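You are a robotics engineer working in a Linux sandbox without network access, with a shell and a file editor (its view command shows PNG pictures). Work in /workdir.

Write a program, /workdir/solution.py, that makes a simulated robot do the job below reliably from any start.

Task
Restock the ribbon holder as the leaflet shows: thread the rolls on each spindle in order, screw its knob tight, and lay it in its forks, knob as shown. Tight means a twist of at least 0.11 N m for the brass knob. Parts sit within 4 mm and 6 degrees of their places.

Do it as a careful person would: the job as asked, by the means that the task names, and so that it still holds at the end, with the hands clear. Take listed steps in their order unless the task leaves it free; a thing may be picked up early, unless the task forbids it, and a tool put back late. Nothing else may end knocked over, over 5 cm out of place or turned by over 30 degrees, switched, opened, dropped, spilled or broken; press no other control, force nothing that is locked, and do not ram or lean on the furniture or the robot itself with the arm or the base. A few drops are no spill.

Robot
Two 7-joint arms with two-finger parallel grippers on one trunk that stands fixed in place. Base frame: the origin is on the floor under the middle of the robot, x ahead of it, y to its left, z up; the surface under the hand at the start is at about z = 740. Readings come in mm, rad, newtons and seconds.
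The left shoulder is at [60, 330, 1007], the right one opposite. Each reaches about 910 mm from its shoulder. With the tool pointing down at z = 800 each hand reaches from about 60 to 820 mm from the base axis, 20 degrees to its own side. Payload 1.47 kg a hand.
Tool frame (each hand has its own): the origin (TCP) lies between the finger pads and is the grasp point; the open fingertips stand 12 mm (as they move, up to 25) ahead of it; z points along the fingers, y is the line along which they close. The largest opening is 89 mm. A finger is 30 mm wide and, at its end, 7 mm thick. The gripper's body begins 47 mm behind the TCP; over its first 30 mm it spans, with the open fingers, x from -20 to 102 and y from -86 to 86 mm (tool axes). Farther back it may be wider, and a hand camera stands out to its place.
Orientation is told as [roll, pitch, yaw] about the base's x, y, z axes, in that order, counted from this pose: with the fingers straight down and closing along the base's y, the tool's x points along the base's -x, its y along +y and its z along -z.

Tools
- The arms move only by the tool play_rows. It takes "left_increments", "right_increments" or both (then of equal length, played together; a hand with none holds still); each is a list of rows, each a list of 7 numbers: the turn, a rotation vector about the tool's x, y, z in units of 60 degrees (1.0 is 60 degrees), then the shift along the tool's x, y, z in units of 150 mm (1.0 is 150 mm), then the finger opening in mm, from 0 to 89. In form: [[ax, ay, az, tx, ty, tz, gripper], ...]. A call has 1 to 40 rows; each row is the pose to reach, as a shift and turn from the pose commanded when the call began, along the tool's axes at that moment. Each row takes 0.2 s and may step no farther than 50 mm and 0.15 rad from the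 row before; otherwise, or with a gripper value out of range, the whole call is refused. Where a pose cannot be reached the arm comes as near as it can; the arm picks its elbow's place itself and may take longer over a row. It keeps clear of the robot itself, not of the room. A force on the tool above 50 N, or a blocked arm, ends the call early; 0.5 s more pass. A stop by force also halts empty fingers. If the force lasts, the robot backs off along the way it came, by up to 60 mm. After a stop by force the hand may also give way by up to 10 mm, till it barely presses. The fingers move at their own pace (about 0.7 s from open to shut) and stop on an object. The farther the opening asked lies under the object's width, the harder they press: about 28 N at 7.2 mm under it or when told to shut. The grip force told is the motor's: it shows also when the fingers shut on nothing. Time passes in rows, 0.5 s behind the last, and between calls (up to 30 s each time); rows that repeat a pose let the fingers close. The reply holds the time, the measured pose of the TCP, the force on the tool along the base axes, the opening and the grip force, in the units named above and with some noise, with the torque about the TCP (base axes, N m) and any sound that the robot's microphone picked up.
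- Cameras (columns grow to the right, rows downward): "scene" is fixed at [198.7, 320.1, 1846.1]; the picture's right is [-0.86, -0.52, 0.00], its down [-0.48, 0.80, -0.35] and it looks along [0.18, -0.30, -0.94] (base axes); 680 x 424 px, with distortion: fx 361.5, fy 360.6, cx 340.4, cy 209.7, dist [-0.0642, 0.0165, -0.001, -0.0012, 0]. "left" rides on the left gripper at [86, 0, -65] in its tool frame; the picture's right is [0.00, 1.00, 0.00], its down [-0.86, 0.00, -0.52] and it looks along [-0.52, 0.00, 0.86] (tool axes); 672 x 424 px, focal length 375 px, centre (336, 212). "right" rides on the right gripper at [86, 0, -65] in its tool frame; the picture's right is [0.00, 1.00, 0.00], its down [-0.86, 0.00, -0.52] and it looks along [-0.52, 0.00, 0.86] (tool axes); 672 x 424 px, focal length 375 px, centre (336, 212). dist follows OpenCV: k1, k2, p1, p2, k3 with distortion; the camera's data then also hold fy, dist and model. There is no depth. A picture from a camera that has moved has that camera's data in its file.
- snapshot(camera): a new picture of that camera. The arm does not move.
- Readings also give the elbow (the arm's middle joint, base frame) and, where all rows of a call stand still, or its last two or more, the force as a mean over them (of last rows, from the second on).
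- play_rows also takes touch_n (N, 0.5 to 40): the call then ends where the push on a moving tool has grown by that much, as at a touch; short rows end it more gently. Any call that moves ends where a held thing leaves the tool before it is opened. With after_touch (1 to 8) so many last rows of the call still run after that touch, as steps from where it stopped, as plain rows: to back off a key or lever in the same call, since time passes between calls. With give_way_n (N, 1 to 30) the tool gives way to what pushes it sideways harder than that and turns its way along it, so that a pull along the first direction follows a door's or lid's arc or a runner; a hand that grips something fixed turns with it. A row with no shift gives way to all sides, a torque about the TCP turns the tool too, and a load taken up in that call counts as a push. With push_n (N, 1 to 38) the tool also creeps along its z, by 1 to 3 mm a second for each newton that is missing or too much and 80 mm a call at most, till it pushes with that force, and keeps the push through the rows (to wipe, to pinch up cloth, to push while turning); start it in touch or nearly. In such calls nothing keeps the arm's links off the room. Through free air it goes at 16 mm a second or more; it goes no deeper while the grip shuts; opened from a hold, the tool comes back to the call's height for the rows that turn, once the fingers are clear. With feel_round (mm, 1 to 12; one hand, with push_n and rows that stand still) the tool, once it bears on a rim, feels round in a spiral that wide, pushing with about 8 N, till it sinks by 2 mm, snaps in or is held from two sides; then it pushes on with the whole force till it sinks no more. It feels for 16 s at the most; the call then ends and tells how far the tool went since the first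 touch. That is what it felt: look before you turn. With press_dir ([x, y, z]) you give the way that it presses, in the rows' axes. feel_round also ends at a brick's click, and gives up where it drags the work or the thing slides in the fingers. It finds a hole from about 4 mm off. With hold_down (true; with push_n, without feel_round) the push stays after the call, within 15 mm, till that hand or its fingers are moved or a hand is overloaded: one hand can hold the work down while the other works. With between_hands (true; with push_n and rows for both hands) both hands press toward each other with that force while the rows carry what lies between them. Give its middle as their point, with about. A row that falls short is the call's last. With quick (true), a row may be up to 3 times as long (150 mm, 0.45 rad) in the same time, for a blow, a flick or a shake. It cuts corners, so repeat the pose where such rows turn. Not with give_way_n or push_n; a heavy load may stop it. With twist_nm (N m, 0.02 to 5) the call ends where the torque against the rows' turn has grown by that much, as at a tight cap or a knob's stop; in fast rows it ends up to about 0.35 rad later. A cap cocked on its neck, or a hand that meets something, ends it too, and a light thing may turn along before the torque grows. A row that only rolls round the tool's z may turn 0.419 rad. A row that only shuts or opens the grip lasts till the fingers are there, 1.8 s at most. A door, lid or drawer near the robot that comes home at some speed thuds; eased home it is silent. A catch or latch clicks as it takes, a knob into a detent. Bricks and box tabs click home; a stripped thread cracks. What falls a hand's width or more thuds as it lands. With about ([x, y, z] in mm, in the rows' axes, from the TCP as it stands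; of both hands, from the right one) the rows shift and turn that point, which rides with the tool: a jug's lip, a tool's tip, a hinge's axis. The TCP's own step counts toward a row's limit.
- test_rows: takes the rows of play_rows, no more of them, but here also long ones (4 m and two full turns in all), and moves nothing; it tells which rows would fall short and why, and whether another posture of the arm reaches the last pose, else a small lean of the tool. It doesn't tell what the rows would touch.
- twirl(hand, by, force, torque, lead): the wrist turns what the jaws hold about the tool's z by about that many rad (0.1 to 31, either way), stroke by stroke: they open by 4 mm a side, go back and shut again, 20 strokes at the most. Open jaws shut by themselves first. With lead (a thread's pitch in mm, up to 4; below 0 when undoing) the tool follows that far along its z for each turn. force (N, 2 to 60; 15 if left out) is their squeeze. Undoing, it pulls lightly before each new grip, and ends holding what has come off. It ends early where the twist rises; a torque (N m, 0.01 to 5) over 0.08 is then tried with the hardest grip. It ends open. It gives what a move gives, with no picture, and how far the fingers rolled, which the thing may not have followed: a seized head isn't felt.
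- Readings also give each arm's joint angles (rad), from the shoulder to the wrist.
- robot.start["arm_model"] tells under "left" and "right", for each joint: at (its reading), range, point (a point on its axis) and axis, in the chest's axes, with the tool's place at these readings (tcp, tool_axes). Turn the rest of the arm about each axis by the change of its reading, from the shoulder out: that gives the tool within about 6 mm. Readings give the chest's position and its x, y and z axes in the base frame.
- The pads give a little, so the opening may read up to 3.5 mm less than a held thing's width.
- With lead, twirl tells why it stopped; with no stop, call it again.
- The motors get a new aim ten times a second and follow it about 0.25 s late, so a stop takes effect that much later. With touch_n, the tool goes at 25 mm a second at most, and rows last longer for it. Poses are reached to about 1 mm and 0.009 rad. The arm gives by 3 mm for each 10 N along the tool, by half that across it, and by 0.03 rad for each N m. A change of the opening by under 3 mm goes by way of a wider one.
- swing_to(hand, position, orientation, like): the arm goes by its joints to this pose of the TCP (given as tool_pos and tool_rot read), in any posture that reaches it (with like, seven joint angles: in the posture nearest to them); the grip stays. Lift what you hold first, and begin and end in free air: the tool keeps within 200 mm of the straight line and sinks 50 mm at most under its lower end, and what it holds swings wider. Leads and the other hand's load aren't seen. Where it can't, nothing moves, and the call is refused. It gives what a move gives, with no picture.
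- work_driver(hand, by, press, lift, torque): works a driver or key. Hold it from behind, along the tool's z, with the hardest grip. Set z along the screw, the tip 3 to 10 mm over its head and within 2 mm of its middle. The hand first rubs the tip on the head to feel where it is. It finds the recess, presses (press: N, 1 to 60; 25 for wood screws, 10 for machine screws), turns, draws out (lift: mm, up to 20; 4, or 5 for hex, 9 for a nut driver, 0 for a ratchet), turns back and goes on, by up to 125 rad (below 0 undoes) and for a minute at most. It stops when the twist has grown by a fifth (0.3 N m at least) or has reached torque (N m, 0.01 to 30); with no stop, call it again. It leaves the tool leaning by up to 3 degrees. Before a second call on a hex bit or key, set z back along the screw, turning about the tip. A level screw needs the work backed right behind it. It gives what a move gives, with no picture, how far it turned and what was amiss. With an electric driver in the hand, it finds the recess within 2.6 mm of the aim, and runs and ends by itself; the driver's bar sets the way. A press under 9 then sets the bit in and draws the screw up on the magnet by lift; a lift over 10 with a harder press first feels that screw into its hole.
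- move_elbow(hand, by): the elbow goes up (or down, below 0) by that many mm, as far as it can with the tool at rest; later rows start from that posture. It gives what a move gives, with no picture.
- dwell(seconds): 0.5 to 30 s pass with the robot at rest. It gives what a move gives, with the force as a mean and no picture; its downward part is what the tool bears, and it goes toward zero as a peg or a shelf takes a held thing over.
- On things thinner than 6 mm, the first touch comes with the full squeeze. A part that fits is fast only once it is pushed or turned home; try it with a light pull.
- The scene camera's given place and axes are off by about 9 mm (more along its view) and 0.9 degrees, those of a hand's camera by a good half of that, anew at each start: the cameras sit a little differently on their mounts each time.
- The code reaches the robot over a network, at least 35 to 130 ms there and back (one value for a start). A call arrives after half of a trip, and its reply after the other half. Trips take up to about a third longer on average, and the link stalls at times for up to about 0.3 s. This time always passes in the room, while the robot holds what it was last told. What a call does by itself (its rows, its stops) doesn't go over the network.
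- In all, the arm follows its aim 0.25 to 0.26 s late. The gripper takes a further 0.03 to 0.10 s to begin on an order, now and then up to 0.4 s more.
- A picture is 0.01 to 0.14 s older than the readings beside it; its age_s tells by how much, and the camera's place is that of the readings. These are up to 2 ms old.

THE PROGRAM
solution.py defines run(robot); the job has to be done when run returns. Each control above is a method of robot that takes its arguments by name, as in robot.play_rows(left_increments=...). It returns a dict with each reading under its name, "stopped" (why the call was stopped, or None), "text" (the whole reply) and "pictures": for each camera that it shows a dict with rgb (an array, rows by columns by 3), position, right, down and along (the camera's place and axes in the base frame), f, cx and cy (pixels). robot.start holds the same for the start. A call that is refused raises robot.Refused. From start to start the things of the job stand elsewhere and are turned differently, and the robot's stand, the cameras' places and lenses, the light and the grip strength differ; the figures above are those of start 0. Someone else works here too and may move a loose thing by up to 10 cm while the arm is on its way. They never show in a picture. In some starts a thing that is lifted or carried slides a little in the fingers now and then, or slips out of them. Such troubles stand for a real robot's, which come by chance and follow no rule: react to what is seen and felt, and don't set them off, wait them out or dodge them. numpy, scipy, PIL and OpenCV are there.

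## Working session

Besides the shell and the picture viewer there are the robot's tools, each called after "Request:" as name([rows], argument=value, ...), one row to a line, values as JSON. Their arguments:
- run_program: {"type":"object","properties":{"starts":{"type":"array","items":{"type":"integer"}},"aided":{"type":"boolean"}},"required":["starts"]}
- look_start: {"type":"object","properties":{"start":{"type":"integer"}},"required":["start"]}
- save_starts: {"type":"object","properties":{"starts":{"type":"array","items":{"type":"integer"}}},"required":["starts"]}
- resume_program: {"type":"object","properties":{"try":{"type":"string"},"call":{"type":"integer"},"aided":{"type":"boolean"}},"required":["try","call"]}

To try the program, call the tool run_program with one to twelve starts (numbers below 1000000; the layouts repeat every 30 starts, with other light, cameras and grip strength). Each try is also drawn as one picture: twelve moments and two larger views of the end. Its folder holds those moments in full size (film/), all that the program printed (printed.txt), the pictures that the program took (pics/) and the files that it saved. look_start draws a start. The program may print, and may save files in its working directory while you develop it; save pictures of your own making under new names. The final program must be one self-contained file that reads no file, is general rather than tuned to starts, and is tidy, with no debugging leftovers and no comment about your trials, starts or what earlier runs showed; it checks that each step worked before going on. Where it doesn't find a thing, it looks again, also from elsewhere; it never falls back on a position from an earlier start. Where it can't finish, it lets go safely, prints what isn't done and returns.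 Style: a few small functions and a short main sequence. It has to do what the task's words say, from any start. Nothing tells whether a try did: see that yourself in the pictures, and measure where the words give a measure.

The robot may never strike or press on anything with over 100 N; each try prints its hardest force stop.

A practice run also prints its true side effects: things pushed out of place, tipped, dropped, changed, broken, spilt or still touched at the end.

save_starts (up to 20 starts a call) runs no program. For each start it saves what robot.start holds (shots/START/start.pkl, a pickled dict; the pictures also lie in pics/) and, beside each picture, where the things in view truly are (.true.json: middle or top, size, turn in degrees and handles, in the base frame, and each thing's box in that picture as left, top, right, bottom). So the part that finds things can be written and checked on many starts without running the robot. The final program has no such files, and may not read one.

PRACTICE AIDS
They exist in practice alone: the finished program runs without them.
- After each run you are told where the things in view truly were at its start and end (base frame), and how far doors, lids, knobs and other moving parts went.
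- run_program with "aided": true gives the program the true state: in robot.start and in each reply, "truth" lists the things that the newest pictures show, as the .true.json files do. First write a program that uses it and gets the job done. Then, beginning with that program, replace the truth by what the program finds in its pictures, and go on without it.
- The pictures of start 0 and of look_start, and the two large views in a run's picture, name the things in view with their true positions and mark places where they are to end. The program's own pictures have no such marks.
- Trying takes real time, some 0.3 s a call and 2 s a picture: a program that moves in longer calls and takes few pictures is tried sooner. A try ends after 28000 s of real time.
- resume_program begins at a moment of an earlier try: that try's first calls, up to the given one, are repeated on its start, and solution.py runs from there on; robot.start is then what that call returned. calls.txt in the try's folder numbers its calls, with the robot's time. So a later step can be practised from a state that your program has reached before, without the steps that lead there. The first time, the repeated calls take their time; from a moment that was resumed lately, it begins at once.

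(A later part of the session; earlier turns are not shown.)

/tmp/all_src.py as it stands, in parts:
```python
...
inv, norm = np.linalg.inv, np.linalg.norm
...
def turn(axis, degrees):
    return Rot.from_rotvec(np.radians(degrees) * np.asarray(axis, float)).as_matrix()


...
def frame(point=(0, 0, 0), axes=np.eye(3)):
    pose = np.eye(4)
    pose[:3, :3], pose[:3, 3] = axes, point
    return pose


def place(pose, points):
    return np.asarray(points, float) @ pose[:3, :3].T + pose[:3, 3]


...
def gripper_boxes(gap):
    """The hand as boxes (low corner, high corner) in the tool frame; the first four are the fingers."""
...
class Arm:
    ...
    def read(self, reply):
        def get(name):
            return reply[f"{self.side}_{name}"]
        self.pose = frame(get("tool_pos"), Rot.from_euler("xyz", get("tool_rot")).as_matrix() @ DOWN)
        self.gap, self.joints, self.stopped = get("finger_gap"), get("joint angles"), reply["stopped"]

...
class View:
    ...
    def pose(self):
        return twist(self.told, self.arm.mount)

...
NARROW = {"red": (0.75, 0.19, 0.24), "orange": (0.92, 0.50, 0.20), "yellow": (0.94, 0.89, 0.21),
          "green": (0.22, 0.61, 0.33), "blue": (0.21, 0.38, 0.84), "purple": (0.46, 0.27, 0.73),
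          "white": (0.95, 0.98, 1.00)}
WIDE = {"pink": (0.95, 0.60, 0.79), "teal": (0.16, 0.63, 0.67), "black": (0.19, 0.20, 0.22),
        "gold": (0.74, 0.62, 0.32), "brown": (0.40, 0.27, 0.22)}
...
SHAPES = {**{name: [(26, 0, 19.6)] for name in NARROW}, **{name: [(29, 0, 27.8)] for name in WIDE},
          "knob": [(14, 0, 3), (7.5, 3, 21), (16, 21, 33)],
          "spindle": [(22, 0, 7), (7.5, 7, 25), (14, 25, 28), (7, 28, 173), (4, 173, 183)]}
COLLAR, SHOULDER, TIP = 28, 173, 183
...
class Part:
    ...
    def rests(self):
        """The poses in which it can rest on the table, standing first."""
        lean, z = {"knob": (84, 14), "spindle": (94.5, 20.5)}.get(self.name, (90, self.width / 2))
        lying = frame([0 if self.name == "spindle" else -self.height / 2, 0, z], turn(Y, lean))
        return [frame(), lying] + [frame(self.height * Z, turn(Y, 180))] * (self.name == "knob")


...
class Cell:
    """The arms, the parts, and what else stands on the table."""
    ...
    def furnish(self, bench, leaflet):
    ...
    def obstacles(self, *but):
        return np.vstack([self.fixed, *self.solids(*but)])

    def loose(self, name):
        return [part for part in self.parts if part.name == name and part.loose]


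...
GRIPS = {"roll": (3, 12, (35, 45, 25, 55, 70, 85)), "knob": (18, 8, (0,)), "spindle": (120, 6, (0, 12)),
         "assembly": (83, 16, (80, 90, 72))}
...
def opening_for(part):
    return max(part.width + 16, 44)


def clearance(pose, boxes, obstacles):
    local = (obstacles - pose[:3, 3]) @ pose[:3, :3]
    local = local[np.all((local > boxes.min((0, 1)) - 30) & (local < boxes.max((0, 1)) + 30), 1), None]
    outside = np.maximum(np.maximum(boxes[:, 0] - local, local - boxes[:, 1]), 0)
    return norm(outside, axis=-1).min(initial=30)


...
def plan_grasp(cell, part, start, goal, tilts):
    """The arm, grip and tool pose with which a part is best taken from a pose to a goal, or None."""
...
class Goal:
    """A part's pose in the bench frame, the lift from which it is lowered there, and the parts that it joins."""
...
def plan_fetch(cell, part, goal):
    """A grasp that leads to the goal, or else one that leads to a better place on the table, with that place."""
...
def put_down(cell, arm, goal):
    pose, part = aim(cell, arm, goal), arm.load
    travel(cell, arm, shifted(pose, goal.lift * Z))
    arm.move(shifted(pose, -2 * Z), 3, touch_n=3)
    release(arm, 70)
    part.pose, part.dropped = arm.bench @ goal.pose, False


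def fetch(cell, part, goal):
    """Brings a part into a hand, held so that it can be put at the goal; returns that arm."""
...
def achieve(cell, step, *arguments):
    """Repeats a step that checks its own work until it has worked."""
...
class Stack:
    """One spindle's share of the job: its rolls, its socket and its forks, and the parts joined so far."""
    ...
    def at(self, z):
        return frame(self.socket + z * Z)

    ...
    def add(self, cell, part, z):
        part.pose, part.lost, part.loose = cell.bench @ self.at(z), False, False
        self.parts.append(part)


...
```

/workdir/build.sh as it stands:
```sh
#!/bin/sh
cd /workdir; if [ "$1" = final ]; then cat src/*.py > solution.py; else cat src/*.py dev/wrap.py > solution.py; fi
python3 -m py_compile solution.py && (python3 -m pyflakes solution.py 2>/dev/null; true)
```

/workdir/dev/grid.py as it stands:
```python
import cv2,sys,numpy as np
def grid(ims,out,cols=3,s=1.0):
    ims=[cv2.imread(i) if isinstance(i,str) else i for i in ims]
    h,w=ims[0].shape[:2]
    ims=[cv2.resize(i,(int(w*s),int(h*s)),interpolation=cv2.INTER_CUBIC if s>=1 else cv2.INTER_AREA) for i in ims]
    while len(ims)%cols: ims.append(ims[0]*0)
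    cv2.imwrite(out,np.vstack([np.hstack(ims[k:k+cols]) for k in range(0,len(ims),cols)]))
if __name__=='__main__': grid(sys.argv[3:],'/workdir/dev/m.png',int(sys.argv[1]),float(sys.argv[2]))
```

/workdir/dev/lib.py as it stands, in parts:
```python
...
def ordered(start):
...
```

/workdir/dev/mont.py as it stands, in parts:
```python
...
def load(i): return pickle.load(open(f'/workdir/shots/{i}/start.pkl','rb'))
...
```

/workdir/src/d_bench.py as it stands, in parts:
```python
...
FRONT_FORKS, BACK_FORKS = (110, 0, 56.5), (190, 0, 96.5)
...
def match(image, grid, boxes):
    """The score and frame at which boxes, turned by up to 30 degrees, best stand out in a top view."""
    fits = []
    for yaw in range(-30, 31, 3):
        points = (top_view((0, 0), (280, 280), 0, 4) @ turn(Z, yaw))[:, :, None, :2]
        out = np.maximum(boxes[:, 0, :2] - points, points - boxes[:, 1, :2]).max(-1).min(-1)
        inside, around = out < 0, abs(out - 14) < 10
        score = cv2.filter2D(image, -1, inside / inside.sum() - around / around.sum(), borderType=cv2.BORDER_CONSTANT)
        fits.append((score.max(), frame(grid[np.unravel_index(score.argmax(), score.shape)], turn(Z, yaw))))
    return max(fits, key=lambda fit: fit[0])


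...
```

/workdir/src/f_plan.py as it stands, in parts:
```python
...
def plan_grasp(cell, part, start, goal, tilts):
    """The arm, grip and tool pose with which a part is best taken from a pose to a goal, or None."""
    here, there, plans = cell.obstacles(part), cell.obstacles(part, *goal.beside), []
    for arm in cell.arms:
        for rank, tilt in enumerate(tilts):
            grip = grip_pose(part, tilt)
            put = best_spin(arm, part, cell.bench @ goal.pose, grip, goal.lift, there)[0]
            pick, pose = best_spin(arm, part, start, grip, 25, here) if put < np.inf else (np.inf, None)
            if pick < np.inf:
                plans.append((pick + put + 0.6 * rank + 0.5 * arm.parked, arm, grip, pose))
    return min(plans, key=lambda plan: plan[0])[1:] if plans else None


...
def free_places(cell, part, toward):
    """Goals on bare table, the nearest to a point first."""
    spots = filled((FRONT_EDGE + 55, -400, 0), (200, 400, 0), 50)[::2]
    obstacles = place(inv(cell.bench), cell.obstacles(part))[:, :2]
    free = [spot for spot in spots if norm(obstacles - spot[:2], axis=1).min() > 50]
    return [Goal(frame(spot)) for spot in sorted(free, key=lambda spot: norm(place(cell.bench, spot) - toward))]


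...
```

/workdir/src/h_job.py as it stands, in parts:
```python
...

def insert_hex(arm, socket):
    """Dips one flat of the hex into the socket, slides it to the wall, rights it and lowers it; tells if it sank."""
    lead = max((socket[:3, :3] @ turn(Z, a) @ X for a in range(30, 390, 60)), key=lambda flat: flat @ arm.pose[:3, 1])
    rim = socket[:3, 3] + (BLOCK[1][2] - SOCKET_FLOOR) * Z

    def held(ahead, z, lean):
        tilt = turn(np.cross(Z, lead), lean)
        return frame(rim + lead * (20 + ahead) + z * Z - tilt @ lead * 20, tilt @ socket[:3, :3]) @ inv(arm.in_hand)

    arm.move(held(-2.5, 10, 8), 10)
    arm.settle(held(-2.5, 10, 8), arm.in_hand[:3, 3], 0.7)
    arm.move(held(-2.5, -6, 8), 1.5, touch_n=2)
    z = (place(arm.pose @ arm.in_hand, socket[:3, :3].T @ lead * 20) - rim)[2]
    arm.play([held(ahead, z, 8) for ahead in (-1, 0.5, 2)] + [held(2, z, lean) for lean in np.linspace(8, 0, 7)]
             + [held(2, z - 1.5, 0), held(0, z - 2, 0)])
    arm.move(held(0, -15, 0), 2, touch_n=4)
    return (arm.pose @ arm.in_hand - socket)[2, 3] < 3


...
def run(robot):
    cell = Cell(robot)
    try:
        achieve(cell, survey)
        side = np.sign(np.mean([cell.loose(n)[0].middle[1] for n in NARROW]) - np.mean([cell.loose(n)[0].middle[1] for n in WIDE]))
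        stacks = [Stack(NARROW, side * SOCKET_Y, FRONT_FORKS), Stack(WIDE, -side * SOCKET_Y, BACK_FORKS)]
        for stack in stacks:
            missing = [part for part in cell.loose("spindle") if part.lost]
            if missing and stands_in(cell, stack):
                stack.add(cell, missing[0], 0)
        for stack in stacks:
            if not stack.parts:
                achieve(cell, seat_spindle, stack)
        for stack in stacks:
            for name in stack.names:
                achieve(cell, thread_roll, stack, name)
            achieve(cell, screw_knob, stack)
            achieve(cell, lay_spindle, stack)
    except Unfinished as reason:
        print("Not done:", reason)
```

View /workdir/dev/m.png

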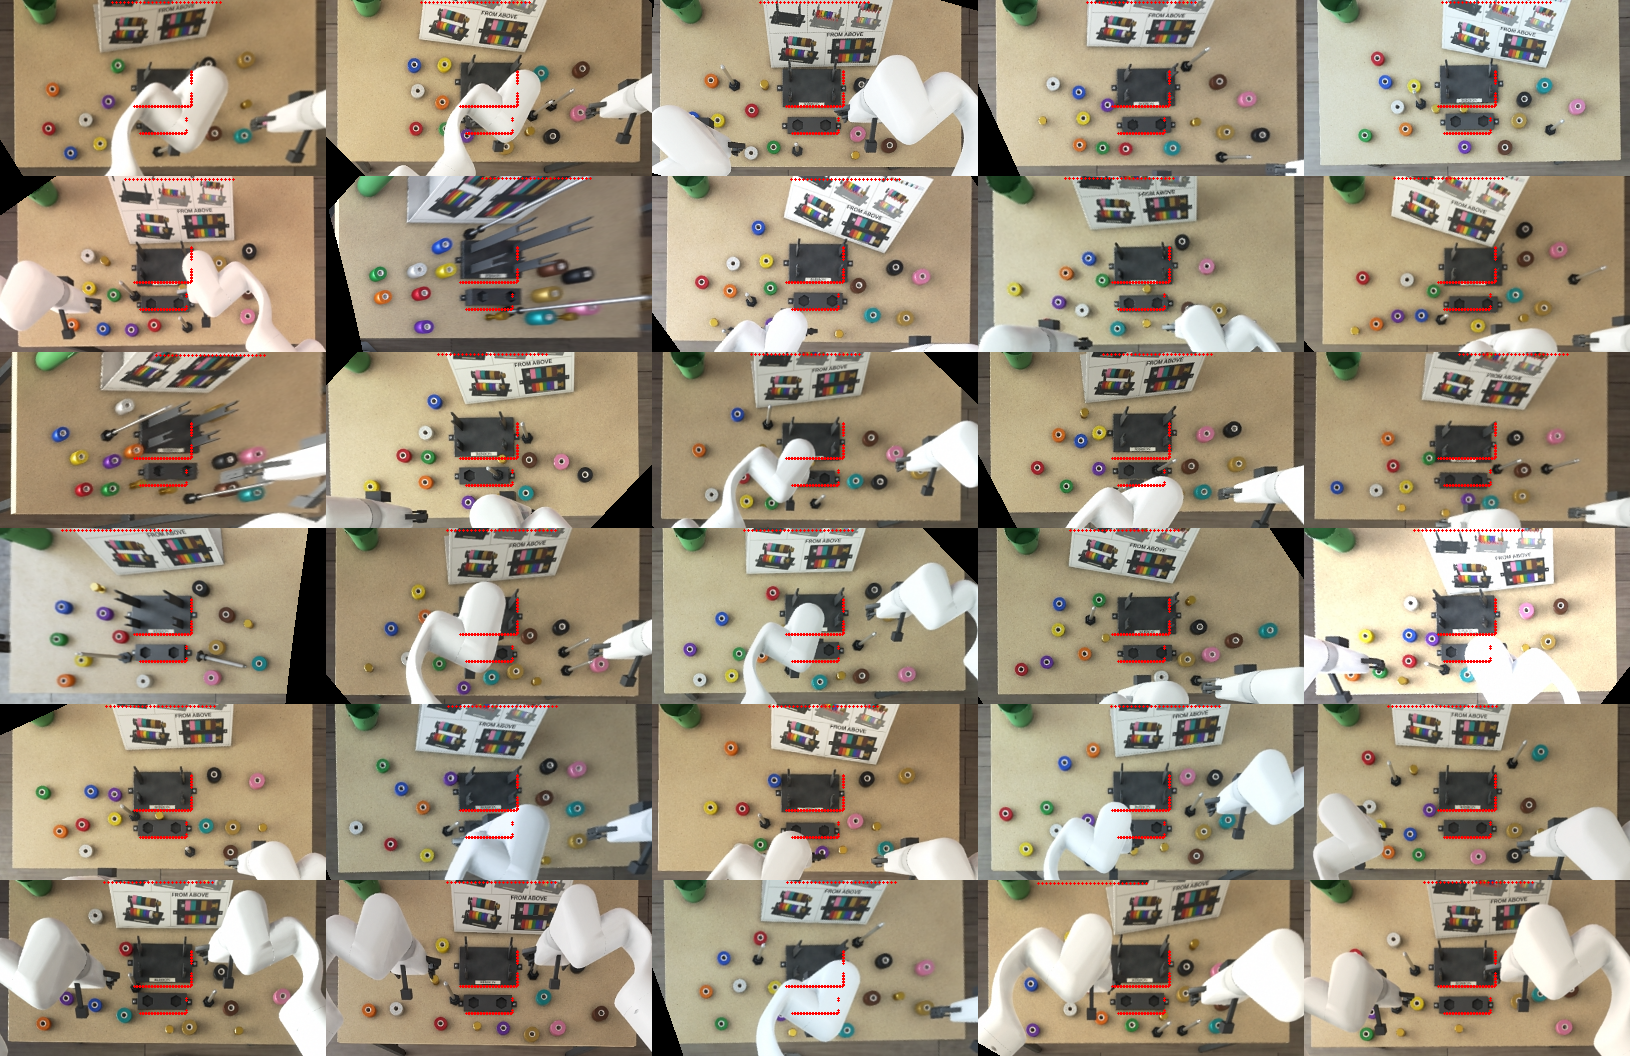

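```bash
cd /workdir; sed -i 's/cv2.BORDER_CONSTANT/cv2.BORDER_REPLICATE/' src/d_bench.py; cd dev; python3 w5.py; cat > w6.py <<'E'
from lib import *
import time
LAY=pickle.load(open('layouts.pkl','rb'))
def cell_of(k):
    st=pickle.load(open(f'/workdir/shots/{k}/start.pkl','rb')); cell=Cell(types.SimpleNamespace(start=st)); B,L=LAY[k]; cell.furnish(B,L); T=ordered(k)
    for a in cell.arms: a.bench=B
    for kind in('roll','knob','spindle'):
        for p,t in zip([p for p in cell.parts if p.kind==kind],[t for t in T if kind in t['name']]):
            p.pose=frame([*t['centre'][:2],740]); p.lost=False
            if t.get('tilt',0)>80: p.pose=frame([559,-107,740],turn(Z,-106))@p.rests()[1]
    return cell
def tilt_of(g): return round(np.degrees(np.arccos(-g[2,2])))
def tag(cell,part,goal):
    try: arm,grip,pose,stop=plan_fetch(cell,part,goal)
    except Unfinished: return f'**{part.name}**'
    s=f"{arm.side[0]}{tilt_of(grip)}"; room=clearance(pose,gripper_boxes(opening_for(part)),cell.obstacles(part))
    if room<6: s+=f'({room:.0f})'
    if stop: part.pose=cell.bench@stop.pose; s+='>'+tag(cell,part,goal)
    return s
if __name__=='__main__':
  for k in map(int,sys.argv[1:]):
    t0=time.time(); cell=cell_of(k); o=[]
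    stacks=[Stack(NARROW,55,FRONT_FORKS),Stack(WIDE,-55,BACK_FORKS)]
    near_=lambda n,s:min(cell.loose(n),key=lambda p:norm(p.middle-place(cell.bench,s.socket)))
    for s in stacks:
        p=near_('spindle',s)
        if norm((p.middle-place(cell.bench,s.socket))[:2])<5: s.add(cell,p,0)
    for s in stacks:
        if not s.parts: p=near_('spindle',s); o.append('S'+tag(cell,p,Goal(s.at(0),35))); s.add(cell,p,0)
    for s in stacks:
        o.append('|')
        for n in s.names:
            r=cell.loose(n)[0]; low=max(s.top+1,TIP-100); o.append(tag(cell,r,Goal(s.at(low),TIP+10-low,s.parts))); s.add(cell,r,s.top)
        p=near_('knob',s); o.append('K'+tag(cell,p,Goal(s.at(TIP-3),12,s.parts))); s.add(cell,p,SHOULDER)
        shape = SHAPES["spindle"][:3] + [(s.parts[1].width/2, COLLAR, s.top)] + [(r, a + SHOULDER, b + SHOULDER) for r, a, b in SHAPES["knob"]]
        w=Part('assembly',cell.bench@s.at(0),shape); cell.parts=[p for p in cell.parts if p not in s.parts]+[w]
        goal=Goal(frame(np.add(s.forks,99.25*Y),turn(X,90)),30); pl=plan_grasp(cell,w,w.pose,goal,GRIPS['assembly'][2])
        o.append('L'+(f'{pl[0].side[0]}{tilt_of(pl[1])}' if pl else '**')); w.pose=cell.bench@goal.pose
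    print(k,cell.bench[:2,3].astype(int),*o,f'{time.time()-t0:.0f}s',flush=True)
E
echo; export OMP_NUM_THREADS=1; python3 w6.py $(seq 0 14) > o1.txt 2>&1 & python3 w6.py $(seq 15 29) > o2.txt 2>&1; wait; cat o1.txt o2.txt
```

```text
0 [420.  20.] 2.2 [324.  40.] 16 | 1 [470.  20.] 2.1 [320.  68.] 16 | 2 [520. 120.] 2.5 [240. -32.] 16 | 3 [570.  70.] 2.1 [316.   4.] 16 | 4 [620.  70.] 1.0 [ 272. -108.] 16 | 5 [470. -30.] 2.3 [240. -72.] 16 | 6 [420.  70.] 2.1 [316. 120.] 16 | 7 [570.  20.] 2.4 [268. -68.] 16 | 8 [520. -30.] 2.2 [308. -12.] 16 | 9 [520. 120.] 2.3 [280. 104.] 16 | 10 [520.  20.] 1.8 [344.  44.] 16 | 11 [520.  20.] 2.3 [ 320. -132.] 16 | 12 [470.  70.] 1.9 [304.  24.] 16 | 13 [570.  70.] 1.8 [324.  12.] 16 | 14 [570. 120.] 2.1 [292. -28.] 16 | 15 [570.  70.] 2.2 [340. -12.] 16 | 16 [470.  70.] 1.9 [296. -48.] 16 | 17 [470.  70.] 2.3 [324.  60.] 16 | 18 [520.  20.] 2.4 [316.  80.] 16 | 19 [520. -30.] 1.9 [ 260. -136.] 16 | 20 [570. 120.] 2.2 [328. -60.] 16 | 21 [470. 120.] 2.4 [296.  84.] 16 | 22 [520. 170.] 2.5 [292. -36.] 16 | 23 [520. 170.] 2.5 [ 316. -112.] 16 | 24 [520. 170.] 2.4 [328.  72.] 16 | 25 [420.  70.] 2.2 [312.  12.] 16 | 26 [420.  70.] 2.6 [292. -60.] 16 | 27 [470.  20.] 2.1 [332.   4.] 16 | 28 [470.  20.] 2.6 [ 244. -104.] 16 | 29 [470. 120.] 2.7 [288. -80.] 16 | 
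0 [420  20] Sr0 Sr0 | l35 l35 r35 l35 r35 r35 r35 Kr0 Ll80 | r35 l35 r35 r35 l35 Kr0 Ll80 14s
1 [470  20] Sr0 Sr0 | r35 r35 l35 r35 l35 r45 l35 Kr0 Ll80 | r35 r35 l35 l35 r35 Kl0 Ll80 15s
2 [520 120] Sl0 Sl0 | l35 l35 l35 r35 l35 l35 r35 Kl0 Ll80 | l35 r35 r35 r35 l35 Kl0 Ll80 13s
3 [570  70] Sr35>l0 Sr0 | r35 l35 l35 r35 l35 l35 l35 Kl0 Ll80 | r35 l35 r35 l35 r35 Kl0 Ll80 17s
4 [620  70] Sl0 Sr12 | l45 l35 l35 l35 l35 r35 l35 K**knob** Ll90 | r35 r35 r35 r35 l35 Kl0 Ll90 43s
5 [470 -30] Sr0 Sl0 | l35 r35 r35 l35 r35 r35 l35 Kl0(5) Ll80 | l35 l35 r35 r35 r35 Kl0 Ll90 19s
6 [420  70] Sr0 Sl12 | r35 l35 r35 l35 l35 r35 l35 Kl0 Ll80 | l35 l35 l35 l35 r35 Kl0 Ll80 16s
7 [570  20] Sl0 Sl0 | l35 l35 l35 l35 l45 r35 l35 Kl0 Ll90 | r35 l35 r35 r35 r35 Kl0 Ll90 14s
8 [520 -30] Sl12 Sr0 | r35 l35 l35 l35 l35 l35 r35 Kr35>l0 Ll90 | r35 r35 r35 l35 l35 Kr0 Ll90 15s
9 [520 120] Sl0 Sr0 | l35 l35 r35 l35 r35 l35 l35 Kl0 Ll80 | r35 r35 r45 l35 r35 Kl0 Ll80 11s
10 [520  20] Sr0 Sl0 | r35 l35 l35 r35 l35 r35 l35 Kl0 Ll80 | r35 l35 l35 r35 l35 Kl0 Ll90 11s
11 [520  20] Sr0 | l35 r35 l35 l35 l35 r35 l35 Kl0(5) Ll80 | r35 l35 r35 l35 r35 Kl0 Ll90 12s
12 [470  70] Sr0 Sl0 | l35 l35 r35 r35 l35 r35 l35 Kr50(2)>l0 Ll80 | l35 r35 l35 l35 r35 Kl0 Ll80 13s
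13 [570  70] Sl0 | l35 l35 l35 l35 l35 l35 r35 Kl0 Ll80 | r35 l35 r35 r35 r35 Kl35>l0 Ll80 13s
14 [570 120] Sl12 Sr12 | l35 l35 l35 l35 l35 r35 l35 Kl0 Ll80 | r35 r35 r35 l35 r35 Kl0 Ll90 14s
15 [570  70] Sl0 Sr80>r0 | l35 l35 l35 l35 l35 l35 r35 Kl35>l0 Ll80 | l35 r35 r45 r35 r35 Kr0 Ll80 17s
16 [470  70] Sr0 Sl12 | l35 l35 l35 r35 l35 r35 l35 Kl0 Ll80 | l35 r35 l35 l35 r35 Kl0 Ll80 16s
17 [470  70] Sr0 Sl0 | l35 r35 r45 l35 l35 l35 l35 Kl0 Ll80 | l35 r35 r35 r35 l35 Kl0 Ll80 14s
18 [520  20] Sl0 Sl0 | l35 r35 l35 l35 l35 l35 l35 Kl0 Ll80 | l35 r35 r35 r35 r35 Kr0 Ll90 17s
19 [520 -30] Sr0 Sr0 | r35 l35 l35 r35 l35 l35 l35 Kr0 Ll90 | r35 l35 l35 r35 r35 Kr0 Ll90 19s
20 [570 120] Sl0 Sl0 | l35 l35 l35 l35 l35 l35 l35 Kl20(3)>l0 Ll80 | r35 r35 r35 l35 l35 Kr0 Ll90 18s
21 [470 120] Sl0 Sl0 | l35 l35 r35 l35 l35 l35 l35 Kl0 Ll80 | r35 l35 r35 l35 r35 Kl0 Ll80 18s
22 [520 170] Sl0 Sr12 | l35 l45 l35 l35 l35 r35 l35 Kl0 Ll80 | r35 l35 r35 r35 l35 Kl0 Ll80 14s
23 [520 170] Sl0 Sl0 | l35 l35 l35 l35 l35 l35 l35 Kl0 Ll80 | r35 r35 r35 l35 l35 Kl0 Ll80 14s
24 [520 170] Sl12 Sr35>r12 | l35 l35 l35 r35 l35 l35 l35 Kl0 Ll80 | r35 r35 r35 r35 r35 Kl0 Ll80 15s
25 [420  70] Sl0 Sl0 | l35 l35 l35 l35 r35 l35 l45 Kr0 Ll80 | r35 r35 r35 l35 l35 Kl0 Ll80 13s
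26 [420  70] Sl0 Sr0 | r35 l35 l35 l35 l35 r35 l35 Kr0 Ll80 | l35 l35 r35 l35 l35 Kl0 Ll80 13s
27 [470  20] Sl0 Sr12 | l35 l35 l35 r45 l35 r35 l35 Kr0 Ll80 | r35 l35 r35 r35 l35 Kr0 Ll80 11s
28 [470  20] Sl0 Sl0 | r35 r35 l35 r35 l35 l35 r35 Kl0 Ll80 | r35 l35 r35 r35 l35 Kr0 Ll80 11s
29 [470 120] Sl0 Sl0 | l35 l35 l35 l35 l35 l35 l35 Kl0 Ll80 | l35 l35 r35 r35 r35 Kr35>r0 Ll80 13s
```

```bash
cd /workdir; python3 - <<'E'
s=open('src/f_plan.py').read()
s=s.replace("0.5 * arm.parked","1.2 * arm.parked")
open('src/f_plan.py','w').write(s)
s=open('src/h_job.py').read()
s=s.replace('''def insert_hex''','''def set_aside(cell, part, attempt):
    """Moves a part to bare table, well away from the sockets."""
    places = [goal for goal in free_places(cell, part, part.middle) if norm(goal.pose[:2, 3] / [95, 190]) > 1]
    goal = next((goal for goal in places if plan_grasp(cell, part, part.pose, goal, GRIPS[part.kind][2])), None)
    if goal:
        put_down(cell, fetch(cell, part, goal), goal)


def insert_hex''')
s=s.replace('''        for stack in stacks:
            if not stack.parts:''','''        for knob in cell.loose("knob"):
            if not knob.lost and any(norm(knob.pose[:3, 3] - place(cell.bench, stack.socket)) < 90 for stack in stacks):
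                achieve(cell, set_aside, knob)
        for stack in stacks:
            if not stack.parts:''')
open('src/h_job.py','w').write(s)
E
./build.sh
```

```text
(no output)
```

Request:
run_program(starts=[3,21,27], aided=true)

```text
start 3: the program ran to its end; ended at 772 s after 313 calls; force stops 0; side effects: none; picture: runs/017_start3/film.png
truly, at the start (base frame, mm): silver spindle middle [801.0, -91.0, 831.0], turned 124.0 degrees; narrow ribbon roll middle [475.0, 154.0, 750.0], turned -78.0 degrees; narrow ribbon roll middle [492.0, 336.0, 750.0], turned -84.0 degrees; narrow ribbon roll middle [598.0, 321.0, 750.0], turned 102.0 degrees; narrow ribbon roll middle [480.0, 245.0, 750.0], turned -103.0 degrees; narrow ribbon roll middle [701.0, 338.0, 750.0], turned 60.0 degrees; narrow ribbon roll middle [649.0, 224.0, 750.0], turned -75.0 degrees; narrow ribbon roll middle [735.0, 439.0, 750.0], turned -84.0 degrees; silver spindle middle [439.0, -226.0, 831.0], turned -82.0 degrees; wide ribbon roll middle [665.0, -322.0, 754.0], turned -150.0 degrees; wide ribbon roll middle [476.0, -27.0, 754.0], turned 39.0 degrees; wide ribbon roll middle [524.0, -373.0, 754.0], turned -81.0 degrees; wide ribbon roll middle [537.0, -236.0, 754.0], turned 5.0 degrees; wide ribbon roll middle [734.0, -210.0, 754.0], turned 146.0 degrees; brass knob middle [588.0, 480.0, 756.0], turned -16.0 degrees; brass knob middle [577.0, -119.0, 756.0], turned -174.0 degrees
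truly, at the end (base frame, mm): silver spindle middle [681.0, 76.0, 798.0], turned 180.0 degrees; narrow ribbon roll middle [681.0, 130.0, 796.0], turned 180.0 degrees; narrow ribbon roll middle [681.0, 110.0, 796.0], turned 180.0 degrees; narrow ribbon roll middle [681.0, 85.0, 796.0], turned 0.0 degrees; narrow ribbon roll middle [681.0, 65.0, 796.0], turned 0.0 degrees; narrow ribbon roll middle [681.0, 45.0, 796.0], turned 0.0 degrees; narrow ribbon roll middle [681.0, 25.0, 796.0], turned 0.0 degrees; narrow ribbon roll middle [681.0, 6.0, 796.0], turned 180.0 degrees; silver spindle middle [570.0, 15.0, 835.0], turned -90.0 degrees; wide ribbon roll middle [569.0, 17.0, 786.0], turned -161.0 degrees; wide ribbon roll middle [476.0, -27.0, 754.0], turned 39.0 degrees; wide ribbon roll middle [524.0, -373.0, 754.0], turned -81.0 degrees; wide ribbon roll middle [537.0, -236.0, 754.0], turned 5.0 degrees; wide ribbon roll middle [734.0, -210.0, 754.0], turned 146.0 degrees; brass knob middle [588.0, 480.0, 756.0], turned -16.0 degrees; brass knob middle [680.0, -21.0, 798.0], turned 180.0 degrees
[54 t132] seat_spindle: the hex head did not sink into its socket
[258 t667] thread_roll: the fingers met something over the pink
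[281 t706] thread_roll: the pink roll is not on the spindle
[313 t772] Not done: the pink is nowhere to be seen
end 313 772.1

start 21: the program ran to its end; ended at 319 s after 147 calls; force stops 0; side effects: none; picture: runs/017_start21/film.png
truly, at the start (base frame, mm): silver spindle middle [464.0, 282.0, 831.0], turned -165.0 degrees; narrow ribbon roll middle [416.0, 509.0, 750.0], turned 114.0 degrees; narrow ribbon roll middle [558.0, 379.0, 750.0], turned -4.0 degrees; narrow ribbon roll middle [369.0, 366.0, 750.0], turned -38.0 degrees; narrow ribbon roll middle [727.0, 534.0, 750.0], turned 13.0 degrees; narrow ribbon roll middle [634.0, 462.0, 750.0], turned 56.0 degrees; narrow ribbon roll middle [670.0, 267.0, 750.0], turned -154.0 degrees; narrow ribbon roll middle [485.0, 643.0, 750.0], turned 55.0 degrees; silver spindle middle [385.0, 140.0, 831.0], turned 162.0 degrees; wide ribbon roll middle [692.0, -229.0, 754.0], turned 161.0 degrees; wide ribbon roll middle [537.0, -219.0, 754.0], turned -113.0 degrees; wide ribbon roll middle [708.0, -118.0, 754.0], turned -126.0 degrees; wide ribbon roll middle [410.0, -222.0, 754.0], turned 179.0 degrees; wide ribbon roll middle [583.0, -99.0, 754.0], turned 41.0 degrees; brass knob middle [337.0, -93.0, 756.0], turned -34.0 degrees; brass knob middle [388.0, -25.0, 756.0], turned -87.0 degrees
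truly, at the end (base frame, mm): silver spindle middle [470.0, 65.0, 835.0], turned 149.0 degrees; narrow ribbon roll middle [471.0, 175.0, 782.0], turned 52.0 degrees; narrow ribbon roll middle [558.0, 379.0, 750.0], turned -4.0 degrees; narrow ribbon roll middle [369.0, 366.0, 750.0], turned -38.0 degrees; narrow ribbon roll middle [727.0, 534.0, 750.0], turned 13.0 degrees; narrow ribbon roll middle [634.0, 462.0, 750.0], turned 56.0 degrees; narrow ribbon roll middle [670.0, 267.0, 750.0], turned -154.0 degrees; narrow ribbon roll middle [485.0, 643.0, 750.0], turned 55.0 degrees; silver spindle middle [470.0, 175.0, 835.0], turned 150.0 degrees; wide ribbon roll middle [692.0, -229.0, 754.0], turned 161.0 degrees; wide ribbon roll middle [537.0, -219.0, 754.0], turned -113.0 degrees; wide ribbon roll middle [708.0, -118.0, 754.0], turned -126.0 degrees; wide ribbon roll middle [410.0, -222.0, 754.0], turned 179.0 degrees; wide ribbon roll middle [583.0, -99.0, 754.0], turned 41.0 degrees; brass knob middle [337.0, -93.0, 756.0], turned -34.0 degrees; brass knob middle [388.0, -25.0, 756.0], turned -87.0 degrees
[64 t158] seat_spindle: the hex head did not sink into its socket
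[96 t220] thread_roll: the red slipped out of the fingers
[116 t260] thread_roll: the red roll is not on the spindle
[147 t319] Not done: the red is nowhere to be seen
end 147 318.6

start 27: the program ran to its end; ended at 2205 s after 1053 calls; force stops 0; side effects: none; picture: runs/017_start27/film.png
truly, at the start (base frame, mm): silver spindle middle [640.0, 247.0, 831.0], turned -52.0 degrees; narrow ribbon roll middle [724.0, 238.0, 750.0], turned -97.0 degrees; narrow ribbon roll middle [515.0, 456.0, 750.0], turned 87.0 degrees; narrow ribbon roll middle [526.0, 182.0, 750.0], turned 80.0 degrees; narrow ribbon roll middle [386.0, 397.0, 750.0], turned -141.0 degrees; narrow ribbon roll middle [646.0, 383.0, 750.0], turned 14.0 degrees; narrow ribbon roll middle [419.0, 160.0, 750.0], turned 111.0 degrees; narrow ribbon roll middle [535.0, 322.0, 750.0], turned -111.0 degrees; silver spindle middle [702.0, -152.0, 831.0], turned 88.0 degrees; wide ribbon roll middle [594.0, -411.0, 754.0], turned -81.0 degrees; wide ribbon roll middle [352.0, -94.0, 754.0], turned 165.0 degrees; wide ribbon roll middle [623.0, -249.0, 754.0], turned -24.0 degrees; wide ribbon roll middle [435.0, -408.0, 754.0], turned 100.0 degrees; wide ribbon roll middle [477.0, -199.0, 754.0], turned 90.0 degrees; brass knob middle [347.0, 119.0, 756.0], turned 157.0 degrees; brass knob middle [483.0, -305.0, 756.0], turned 74.0 degrees
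truly, at the end (base frame, mm): silver spindle middle [470.0, 75.0, 835.0], turned -90.0 degrees; narrow ribbon roll middle [469.0, 75.0, 782.0], turned 155.0 degrees; narrow ribbon roll middle [469.0, 76.0, 801.0], turned 55.0 degrees; narrow ribbon roll middle [470.0, 75.0, 821.0], turned 97.0 degrees; narrow ribbon roll middle [470.0, 75.0, 840.0], turned -138.0 degrees; narrow ribbon roll middle [469.0, 76.0, 860.0], turned -45.0 degrees; narrow ribbon roll middle [470.0, 76.0, 879.0], turned 129.0 degrees; narrow ribbon roll middle [468.0, 75.0, 899.0], turned -142.0 degrees; silver spindle middle [470.0, -35.0, 835.0], turned 90.0 degrees; wide ribbon roll middle [594.0, -411.0, 754.0], turned -81.0 degrees; wide ribbon roll middle [352.0, -94.0, 754.0], turned 165.0 degrees; wide ribbon roll middle [623.0, -249.0, 754.0], turned -24.0 degrees; wide ribbon roll middle [435.0, -408.0, 754.0], turned 100.0 degrees; wide ribbon roll middle [477.0, -199.0, 754.0], turned 90.0 degrees; brass knob middle [347.0, 119.0, 756.0], turned 157.0 degrees; brass knob middle [483.0, -305.0, 756.0], turned 74.0 degrees
[106 t243] thread_roll: the fingers did not close on the yellow
[189 t390] thread_roll: the white roll is not on the spindle
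  return _nanquantile_unchecked(
[405 t840] thread_roll: the white could not be picked up
[621 t1295] thread_roll: the white could not be picked up
[837 t1746] thread_roll: the white could not be picked up
[1053 t2205] thread_roll: the white could not be picked up
[1053 t2205] Not done: thread_roll failed again and again
end 1053 2205.2
```

```bash
cd /workdir; ls runs/017_start3 | head -20; cut -c1-200 runs/017_start3/log.txt | sed 's/<fly<travel/</; s/<seat_spindle//' | awk '/^(2[0-9]|3[0-9]|4[0-9]|5[0-9]|6[0-9]|7[0-9]) /{p=1} /^80 /{p=0} /^200 /{exit} p' | grep -v "^[0-9]* snapshot" | cut -c1-175 | head -90
```

```text
calls.txt
film
film.png
log.txt
pics
printed.txt
rec.pkl
solution.py
21 t62 r fly<travel<look_at<tour<survey 22 [585.4, -151.3, 984.8] F [0.5, 0.0, 0.3] gap 89.0 q [-0.1, 0.2, 0.3, 1.9, 0.6, 1.0, -1.6] 
23 t65 r fly<travel<look_at<tour<survey 10 [615.9, -207.7, 1160.1] F [0.2, 0.1, -0.5] gap 89.0 q [-0.1, 0.1, 0.2, 1.4, 0.5, 1.4, -1.2] 
    trace [ 2.4 11.4  0.   0.   0.   0. ] 0.81 at [570.4  69.4 740. ]
    locate knob True (array([ 576.6, -119.2,  756.5]), array([0., 0., 1.]))
    locate knob True (array([587.7, 481.2, 756.5]), array([0., 0., 1.]))
    locate spindle True (array([ 438.8, -226.7,  831.5]), array([0., 0., 1.]))
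    locate spindle True (array([801.6, -91.5, 831.5]), array([0., 0., 1.]))
    plan_fetch spindle right tilt 35 polar [ 768.2   17.8 -117.9    0.    -0.6    2.2] stretch 566 stopover [-105.  -211.8]
25 t81 r fly<travel<confirm<fetch 20 [773.4, -55.1, 987.0] F [-0.3, -0.8, 0.3] gap 44.4 q [0.3, 0.6, 0.1, 1.3, -0.1, 0.6, 0.1] 
27 t83 r fly<travel<confirm<fetch 6 [808.4, -135.9, 983.3] F [0.0, -0.1, 0.3] gap 44.4 q [0.2, 0.7, 0.1, 1.3, -0.0, 0.6, -0.1] 
    locate spindle True (array([801.5, -92.5, 831.5]), array([0., 0., 1.]))
    trace [ -0.3   1.1   0.    0.    0.  -19.5] 0.82 at [801.2 -91.4 740. ]
    trace [ 0.2  1.2  0.   0.   0.  13.8] 0.61 at [801.3 -91.3 740. ]
    trace [0.  0.8 0.  0.  0.  1.8] 0.66 at [801.1 -91.8 740. ]
    trace [ 0.7  1.   0.   0.   0.  -6.7] 0.63 at [801.3 -91.3 740. ]
    find_tip [ 2. 18.] 0.18
29 t85 r fly<travel<take<fetch 5 [790.9, -95.0, 973.2] F [-0.2, 0.6, 0.5] gap 44.4 q [0.2, 0.7, 0.1, 1.4, -0.0, 0.5, -0.0] 
30 t89 r move<take<fetch 10 [790.5, -94.6, 890.3] F [0.3, -1.4, -0.1] gap 44.4 q [0.3, 0.8, 0.1, 1.4, -0.0, 0.4, -0.1] 
31 t90 r grip<take<fetch 2 [790.5, -94.7, 890.3] F [0.8, -1.1, 0.6] gap 13.6 q [0.3, 0.8, 0.1, 1.4, -0.0, 0.4, -0.1] 
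32 t92 r move<take<fetch 4 [790.4, -95.5, 914.5] F [0.0, 0.5, -2.4] gap 13.6 q [0.3, 0.7, 0.1, 1.4, -0.0, 0.4, -0.1] 
    trace [-0.3  0.2  0.   0.  -0.  -7. ] 0.50 at [800.9 -91.9 764.2]
    trace [ -0.2   0.2   0.   -0.   -0.  -21.6] 0.58 at [800.9 -92.  764.2]
    trace [-0.2  0.3  0.   0.   0.  22.7] 0.54 at [800.9 -91.9 764.2]
    trace [-0.1  0.4  0.  -0.  -0.   7.9] 0.50 at [800.9 -91.9 764.2]
34 t97 r fly<travel<put_down<fetch 21 [457.4, -136.2, 914.1] F [0.2, -0.4, -1.3] gap 12.9 q [0.8, -0.1, -0.1, 2.3, -0.8, 0.9, 2.0] 
35 t100 r move<put_down<fetch 10 [458.1, -134.1, 890.3] F [0.6, -0.7, 1.2] gap 12.9 q [0.8, 0.0, -0.1, 2.4, -0.8, 0.9, 2.0] stopped in row 10 (right hand): the force on the to
36 t101 r grip<release<put_down<fetch 2 [458.1, -134.1, 890.3] F [1.0, -0.3, 0.7] gap 41.4 q [0.8, 0.0, -0.1, 2.4, -0.8, 0.9, 2.0] 
37 t103 r move<release<put_down<fetch 4 [458.5, -135.5, 960.5] F [0.1, -0.1, 0.2] gap 41.4 q [0.8, -0.1, -0.1, 2.3, -0.7, 1.0, 1.9] 
    plan_fetch spindle right tilt 12 polar [ 444.6   25.3 -119.5   -0.2   -0.1  -55.2] stretch 360 stopover None
38 t105 r fly<travel<confirm<fetch 8 [484.6, -100.1, 985.2] F [0.4, 0.3, 0.0] gap 43.6 q [0.8, -0.0, -0.2, 2.1, -0.2, 1.0, 1.2] 
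40 t107 r fly<travel<confirm<fetch 6 [440.3, -180.0, 984.7] F [1.0, 0.0, 0.8] gap 43.6 q [0.7, -0.3, -0.2, 2.3, -0.3, 1.0, 1.2] 
    locate spindle True (array([ 465.5, -144.2,  831.5]), array([0., 0., 1.]))
    trace [-0.9  1.3  0.   0.   0.   3.1] 0.38 at [ 464.7 -142.8  740. ]
    trace [ 0.6  1.6  0.   0.   0.  10.8] 0.54 at [ 465.7 -142.5  740. ]
    trace [ 1.2  1.1  0.   0.   0.  -1.2] 0.48 at [ 466.  -142.6  740. ]
    trace [  1.4   1.3   0.    0.    0.  -11.3] 0.54 at [ 465.6 -142.3  740. ]
    find_tip [-1.  6.] 0.40
42 t110 r fly<travel<take<fetch 5 [461.5, -140.9, 971.5] F [0.5, -0.1, -1.0] gap 43.6 q [0.7, -0.2, -0.2, 2.3, -0.2, 1.0, 1.1] 
43 t114 r move<take<fetch 10 [461.9, -139.2, 888.3] F [-0.2, 0.0, 0.7] gap 43.6 q [0.7, -0.1, -0.2, 2.4, -0.3, 0.7, 1.1] 
44 t115 r move<settle<take<fetch 2 [461.9, -140.7, 887.1] F [0.1, -0.6, 0.4] gap 43.6 q [0.7, -0.1, -0.2, 2.4, -0.3, 0.7, 1.1] 
45 t116 r grip<take<fetch 2 [462.0, -140.6, 887.1] F [-0.1, -0.1, 0.0] gap 13.2 q [0.7, -0.1, -0.2, 2.4, -0.3, 0.7, 1.1] 
46 t118 r move<take<fetch 4 [461.9, -141.5, 912.2] F [0.1, -0.2, -2.7] gap 13.2 q [0.7, -0.1, -0.2, 2.4, -0.3, 0.8, 1.1] 
    trace [-0.2  1.8  0.  -0.   0.   3.6] 0.52 at [ 464.7 -141.8  765.1]
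    trace [ 0.3  0.8  0.   0.  -0.  -6.5] 0.50 at [ 465.3 -142.6  765.1]
    trace [  0.3   0.6   0.   -0.   -0.  -18.5] 0.56 at [ 465.3 -142.8  765.1]
    trace [ 0.7  0.4  0.  -0.   0.  13.2] 0.48 at [ 465.4 -142.6  765.1]
48 t121 r fly<travel 15 [569.2, 121.6, 926.1] F [-0.4, 0.3, -1.1] gap 13.2 q [0.7, 0.6, -0.0, 1.4, 0.1, 1.0, -0.4] 
49 t123 r move<insert_hex 4 [584.5, 111.5, 915.5] F [-0.4, 0.3, -1.5] gap 13.2 q [0.6, 0.7, 0.0, 1.3, 0.2, 1.0, -0.5] 
50 t124 r move<settle<insert_hex 2 [584.8, 111.9, 914.0] F [-0.3, -0.3, -1.1] gap 13.2 q [0.6, 0.7, 0.0, 1.2, 0.2, 1.1, -0.5] 
51 t127 r move<insert_hex 12 [584.1, 112.2, 900.6] F [-0.4, 0.5, -0.8] gap 13.2 q [0.6, 0.7, 0.0, 1.3, 0.2, 1.0, -0.5] stopped in row 12 (right hand): the force on the tool ch
52 t130 r insert_hex 12 [569.5, 120.9, 901.8] F [-2.3, -1.7, 4.1] gap 13.2 q [0.7, 0.6, -0.0, 1.4, 0.1, 0.9, -0.4] 
53 t131 r move<insert_hex 8 [569.6, 120.9, 901.8] F [-1.8, 0.9, -0.2] gap 13.2 q [0.7, 0.6, 0.0, 1.4, 0.1, 0.9, -0.4] stopped in row 4 (right hand): the force on the tool chan
54 t132 r move 4 [567.6, 122.5, 926.4] F [0.2, -0.1, -1.6] gap 13.2 q [0.7, 0.6, -0.0, 1.4, 0.1, 1.0, -0.4] 
!!! seat_spindle: the hex head did not sink into its socket
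55 t136 r fly<travel<put_down<free_hands 13 [634.8, -99.3, 912.1] F [1.0, 0.0, -0.7] gap 13.2 q [0.4, 0.4, -0.0, 1.7, 0.2, 0.9, -0.8] 
56 t139 r move<put_down<free_hands 11 [640.6, -97.9, 887.1] F [-0.3, 0.4, -0.5] gap 13.2 q [0.4, 0.5, -0.1, 1.7, 0.2, 0.8, -0.8] stopped in row 11 (right hand): the force on t
57 t140 r grip<release<put_down<free_hands 2 [640.6, -97.9, 887.1] F [0.1, -0.1, -0.1] gap 41.6 q [0.4, 0.5, -0.1, 1.7, 0.2, 0.8, -0.8] 
58 t141 r move<release<put_down<free_hands 4 [640.4, -97.5, 956.9] F [-0.6, 0.0, 0.1] gap 41.6 q [0.4, 0.4, -0.1, 1.6, 0.2, 1.0, -0.8] 
    plan_fetch spindle right tilt 12 polar [ 622.1   21.9 -119.5    0.1   -0.2   28.1] stretch 514 stopover None
59 t143 r fly<travel<confirm<fetch 6 [602.7, -68.7, 985.5] F [-0.2, 0.2, 0.2] gap 43.5 q [0.5, 0.3, -0.1, 1.7, 0.1, 1.0, -0.5] 
61 t145 r fly<travel<confirm<fetch 6 [672.1, -127.6, 984.6] F [-0.3, 0.7, -0.2] gap 43.5 q [0.4, 0.5, -0.1, 1.4, 0.2, 1.1, -0.7] 
    locate spindle True (array([643.9, -95.4, 831.5]), array([0., 0., 1.]))
    trace [-0.7  0.8  0.   0.   0.  -7.3] 0.49 at [643.2 -94.6 740. ]
    trace [ -0.2   0.9   0.    0.    0.  -19.3] 0.48 at [643.4 -94.5 740. ]
    trace [ 0.   0.9  0.   0.   0.  15.7] 0.44 at [643.5 -94.5 740. ]
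    trace [-0.2  1.1  0.   0.   0.   6.1] 0.49 at [643.  -94.7 740. ]
    find_tip [0. 2.] 0.40
63 t148 r fly<travel<take<fetch 5 [640.5, -98.7, 972.7] F [0.8, 0.0, -1.1] gap 43.5 q [0.4, 0.4, -0.1, 1.6, 0.2, 1.0, -0.7] 
64 t152 r move<take<fetch 10 [641.4, -97.8, 886.7] F [0.5, 0.3, 0.3] gap 43.5 q [0.4, 0.5, -0.1, 1.7, 0.2, 0.8, -0.7] 
65 t153 r grip<take<fetch 2 [641.3, -97.8, 886.8] F [0.3, -0.1, -0.3] gap 13.2 q [0.4, 0.5, -0.1, 1.7, 0.2, 0.8, -0.7] 
66 t154 r move<take<fetch 4 [641.1, -96.8, 911.4] F [0.7, 0.2, -1.5] gap 13.2 q [0.4, 0.4, -0.1, 1.7, 0.2, 0.9, -0.7] 
    trace [-0.9 -0.8  0.   0.   0.  -2. ] 0.60 at [641.7 -94.1 764.6]
    trace [ -0.4   0.1   0.   -0.    0.  -11.7] 0.44 at [642.4 -93.4 764.6]
    trace [-0.9 -0.2  0.  -0.  -0.  15.5] 0.42 at [642.  -93.9 764.6]
    trace [-0.5  0.   0.   0.  -0.   9.5] 0.48 at [642.3 -93.7 764.6]
68 t158 r fly<travel 13 [570.9, 121.9, 927.2] F [0.6, 0.3, -2.3] gap 13.2 q [0.7, 0.6, 0.0, 1.3, 0.1, 1.0, -0.4] 
69 t159 r move<insert_hex 4 [584.9, 112.6, 914.0] F [-0.3, -0.2, -1.9] gap 13.2 q [0.6, 0.7, 0.1, 1.2, 0.2, 1.1, -0.5] 
70 t162 r move<insert_hex 12 [585.1, 112.4, 900.2] F [0.7, -1.1, -1.9] gap 13.2 q [0.6, 0.7, 0.1, 1.3, 0.2, 1.0, -0.5] stopped in row 11 (right hand): the force on the tool ch
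71 t165 r insert_hex 12 [570.6, 121.7, 897.0] F [0.4, 0.6, -1.5] gap 13.2 q [0.7, 0.6, 0.0, 1.4, 0.1, 0.9, -0.4] 
72 t167 r move<insert_hex 6 [568.7, 121.4, 890.7] F [0.1, -0.5, 1.2] gap 13.2 q [0.7, 0.6, 0.0, 1.4, 0.1, 0.9, -0.4] stopped in row 6 (right hand): the force on the tool chang
73 t168 r grip<release 2 [568.7, 121.4, 890.8] F [0.5, 0.0, 0.2] gap 41.6 q [0.7, 0.6, 0.0, 1.4, 0.1, 0.9, -0.4] 
74 t170 r move<release 5 [568.0, 121.7, 986.3] F [-0.2, -0.4, 0.0] gap 41.6 q [0.7, 0.6, 0.0, 1.2, 0.1, 1.1, -0.4] 
75 t179 r fly<travel<look_at<stands_in 39 [230.2, -640.3, 1100.7] F [0.2, 0.7, 0.1] gap 41.6 q [-0.3, -0.5, -0.6, 2.1, -0.3, 1.5, 0.1] 
76 t185 l fly<travel<look_at<stands_in 28 [500.4, 75.2, 1018.0] F [0.1, -1.2, 0.7] gap 88.8 q [0.1, -0.2, 0.4, 2.3, -0.4, 0.6, 0.8] 
78 t187 l fly<travel<look_at<stands_in 7 [498.3, 174.6, 1015.5] F [0.3, -0.5, -0.2] gap 88.8 q [0.2, -0.4, 0.2, 2.5, -0.2, 0.6, 0.5] 
    find_tip [-2.  1.] 0.40
    find_tip [-3.  0.] 0.40
    plan_fetch spindle left tilt 12 polar [ 669.4  -55.9 -119.5    0.1   -0.2   15.9] stretch 556 stopover None
```

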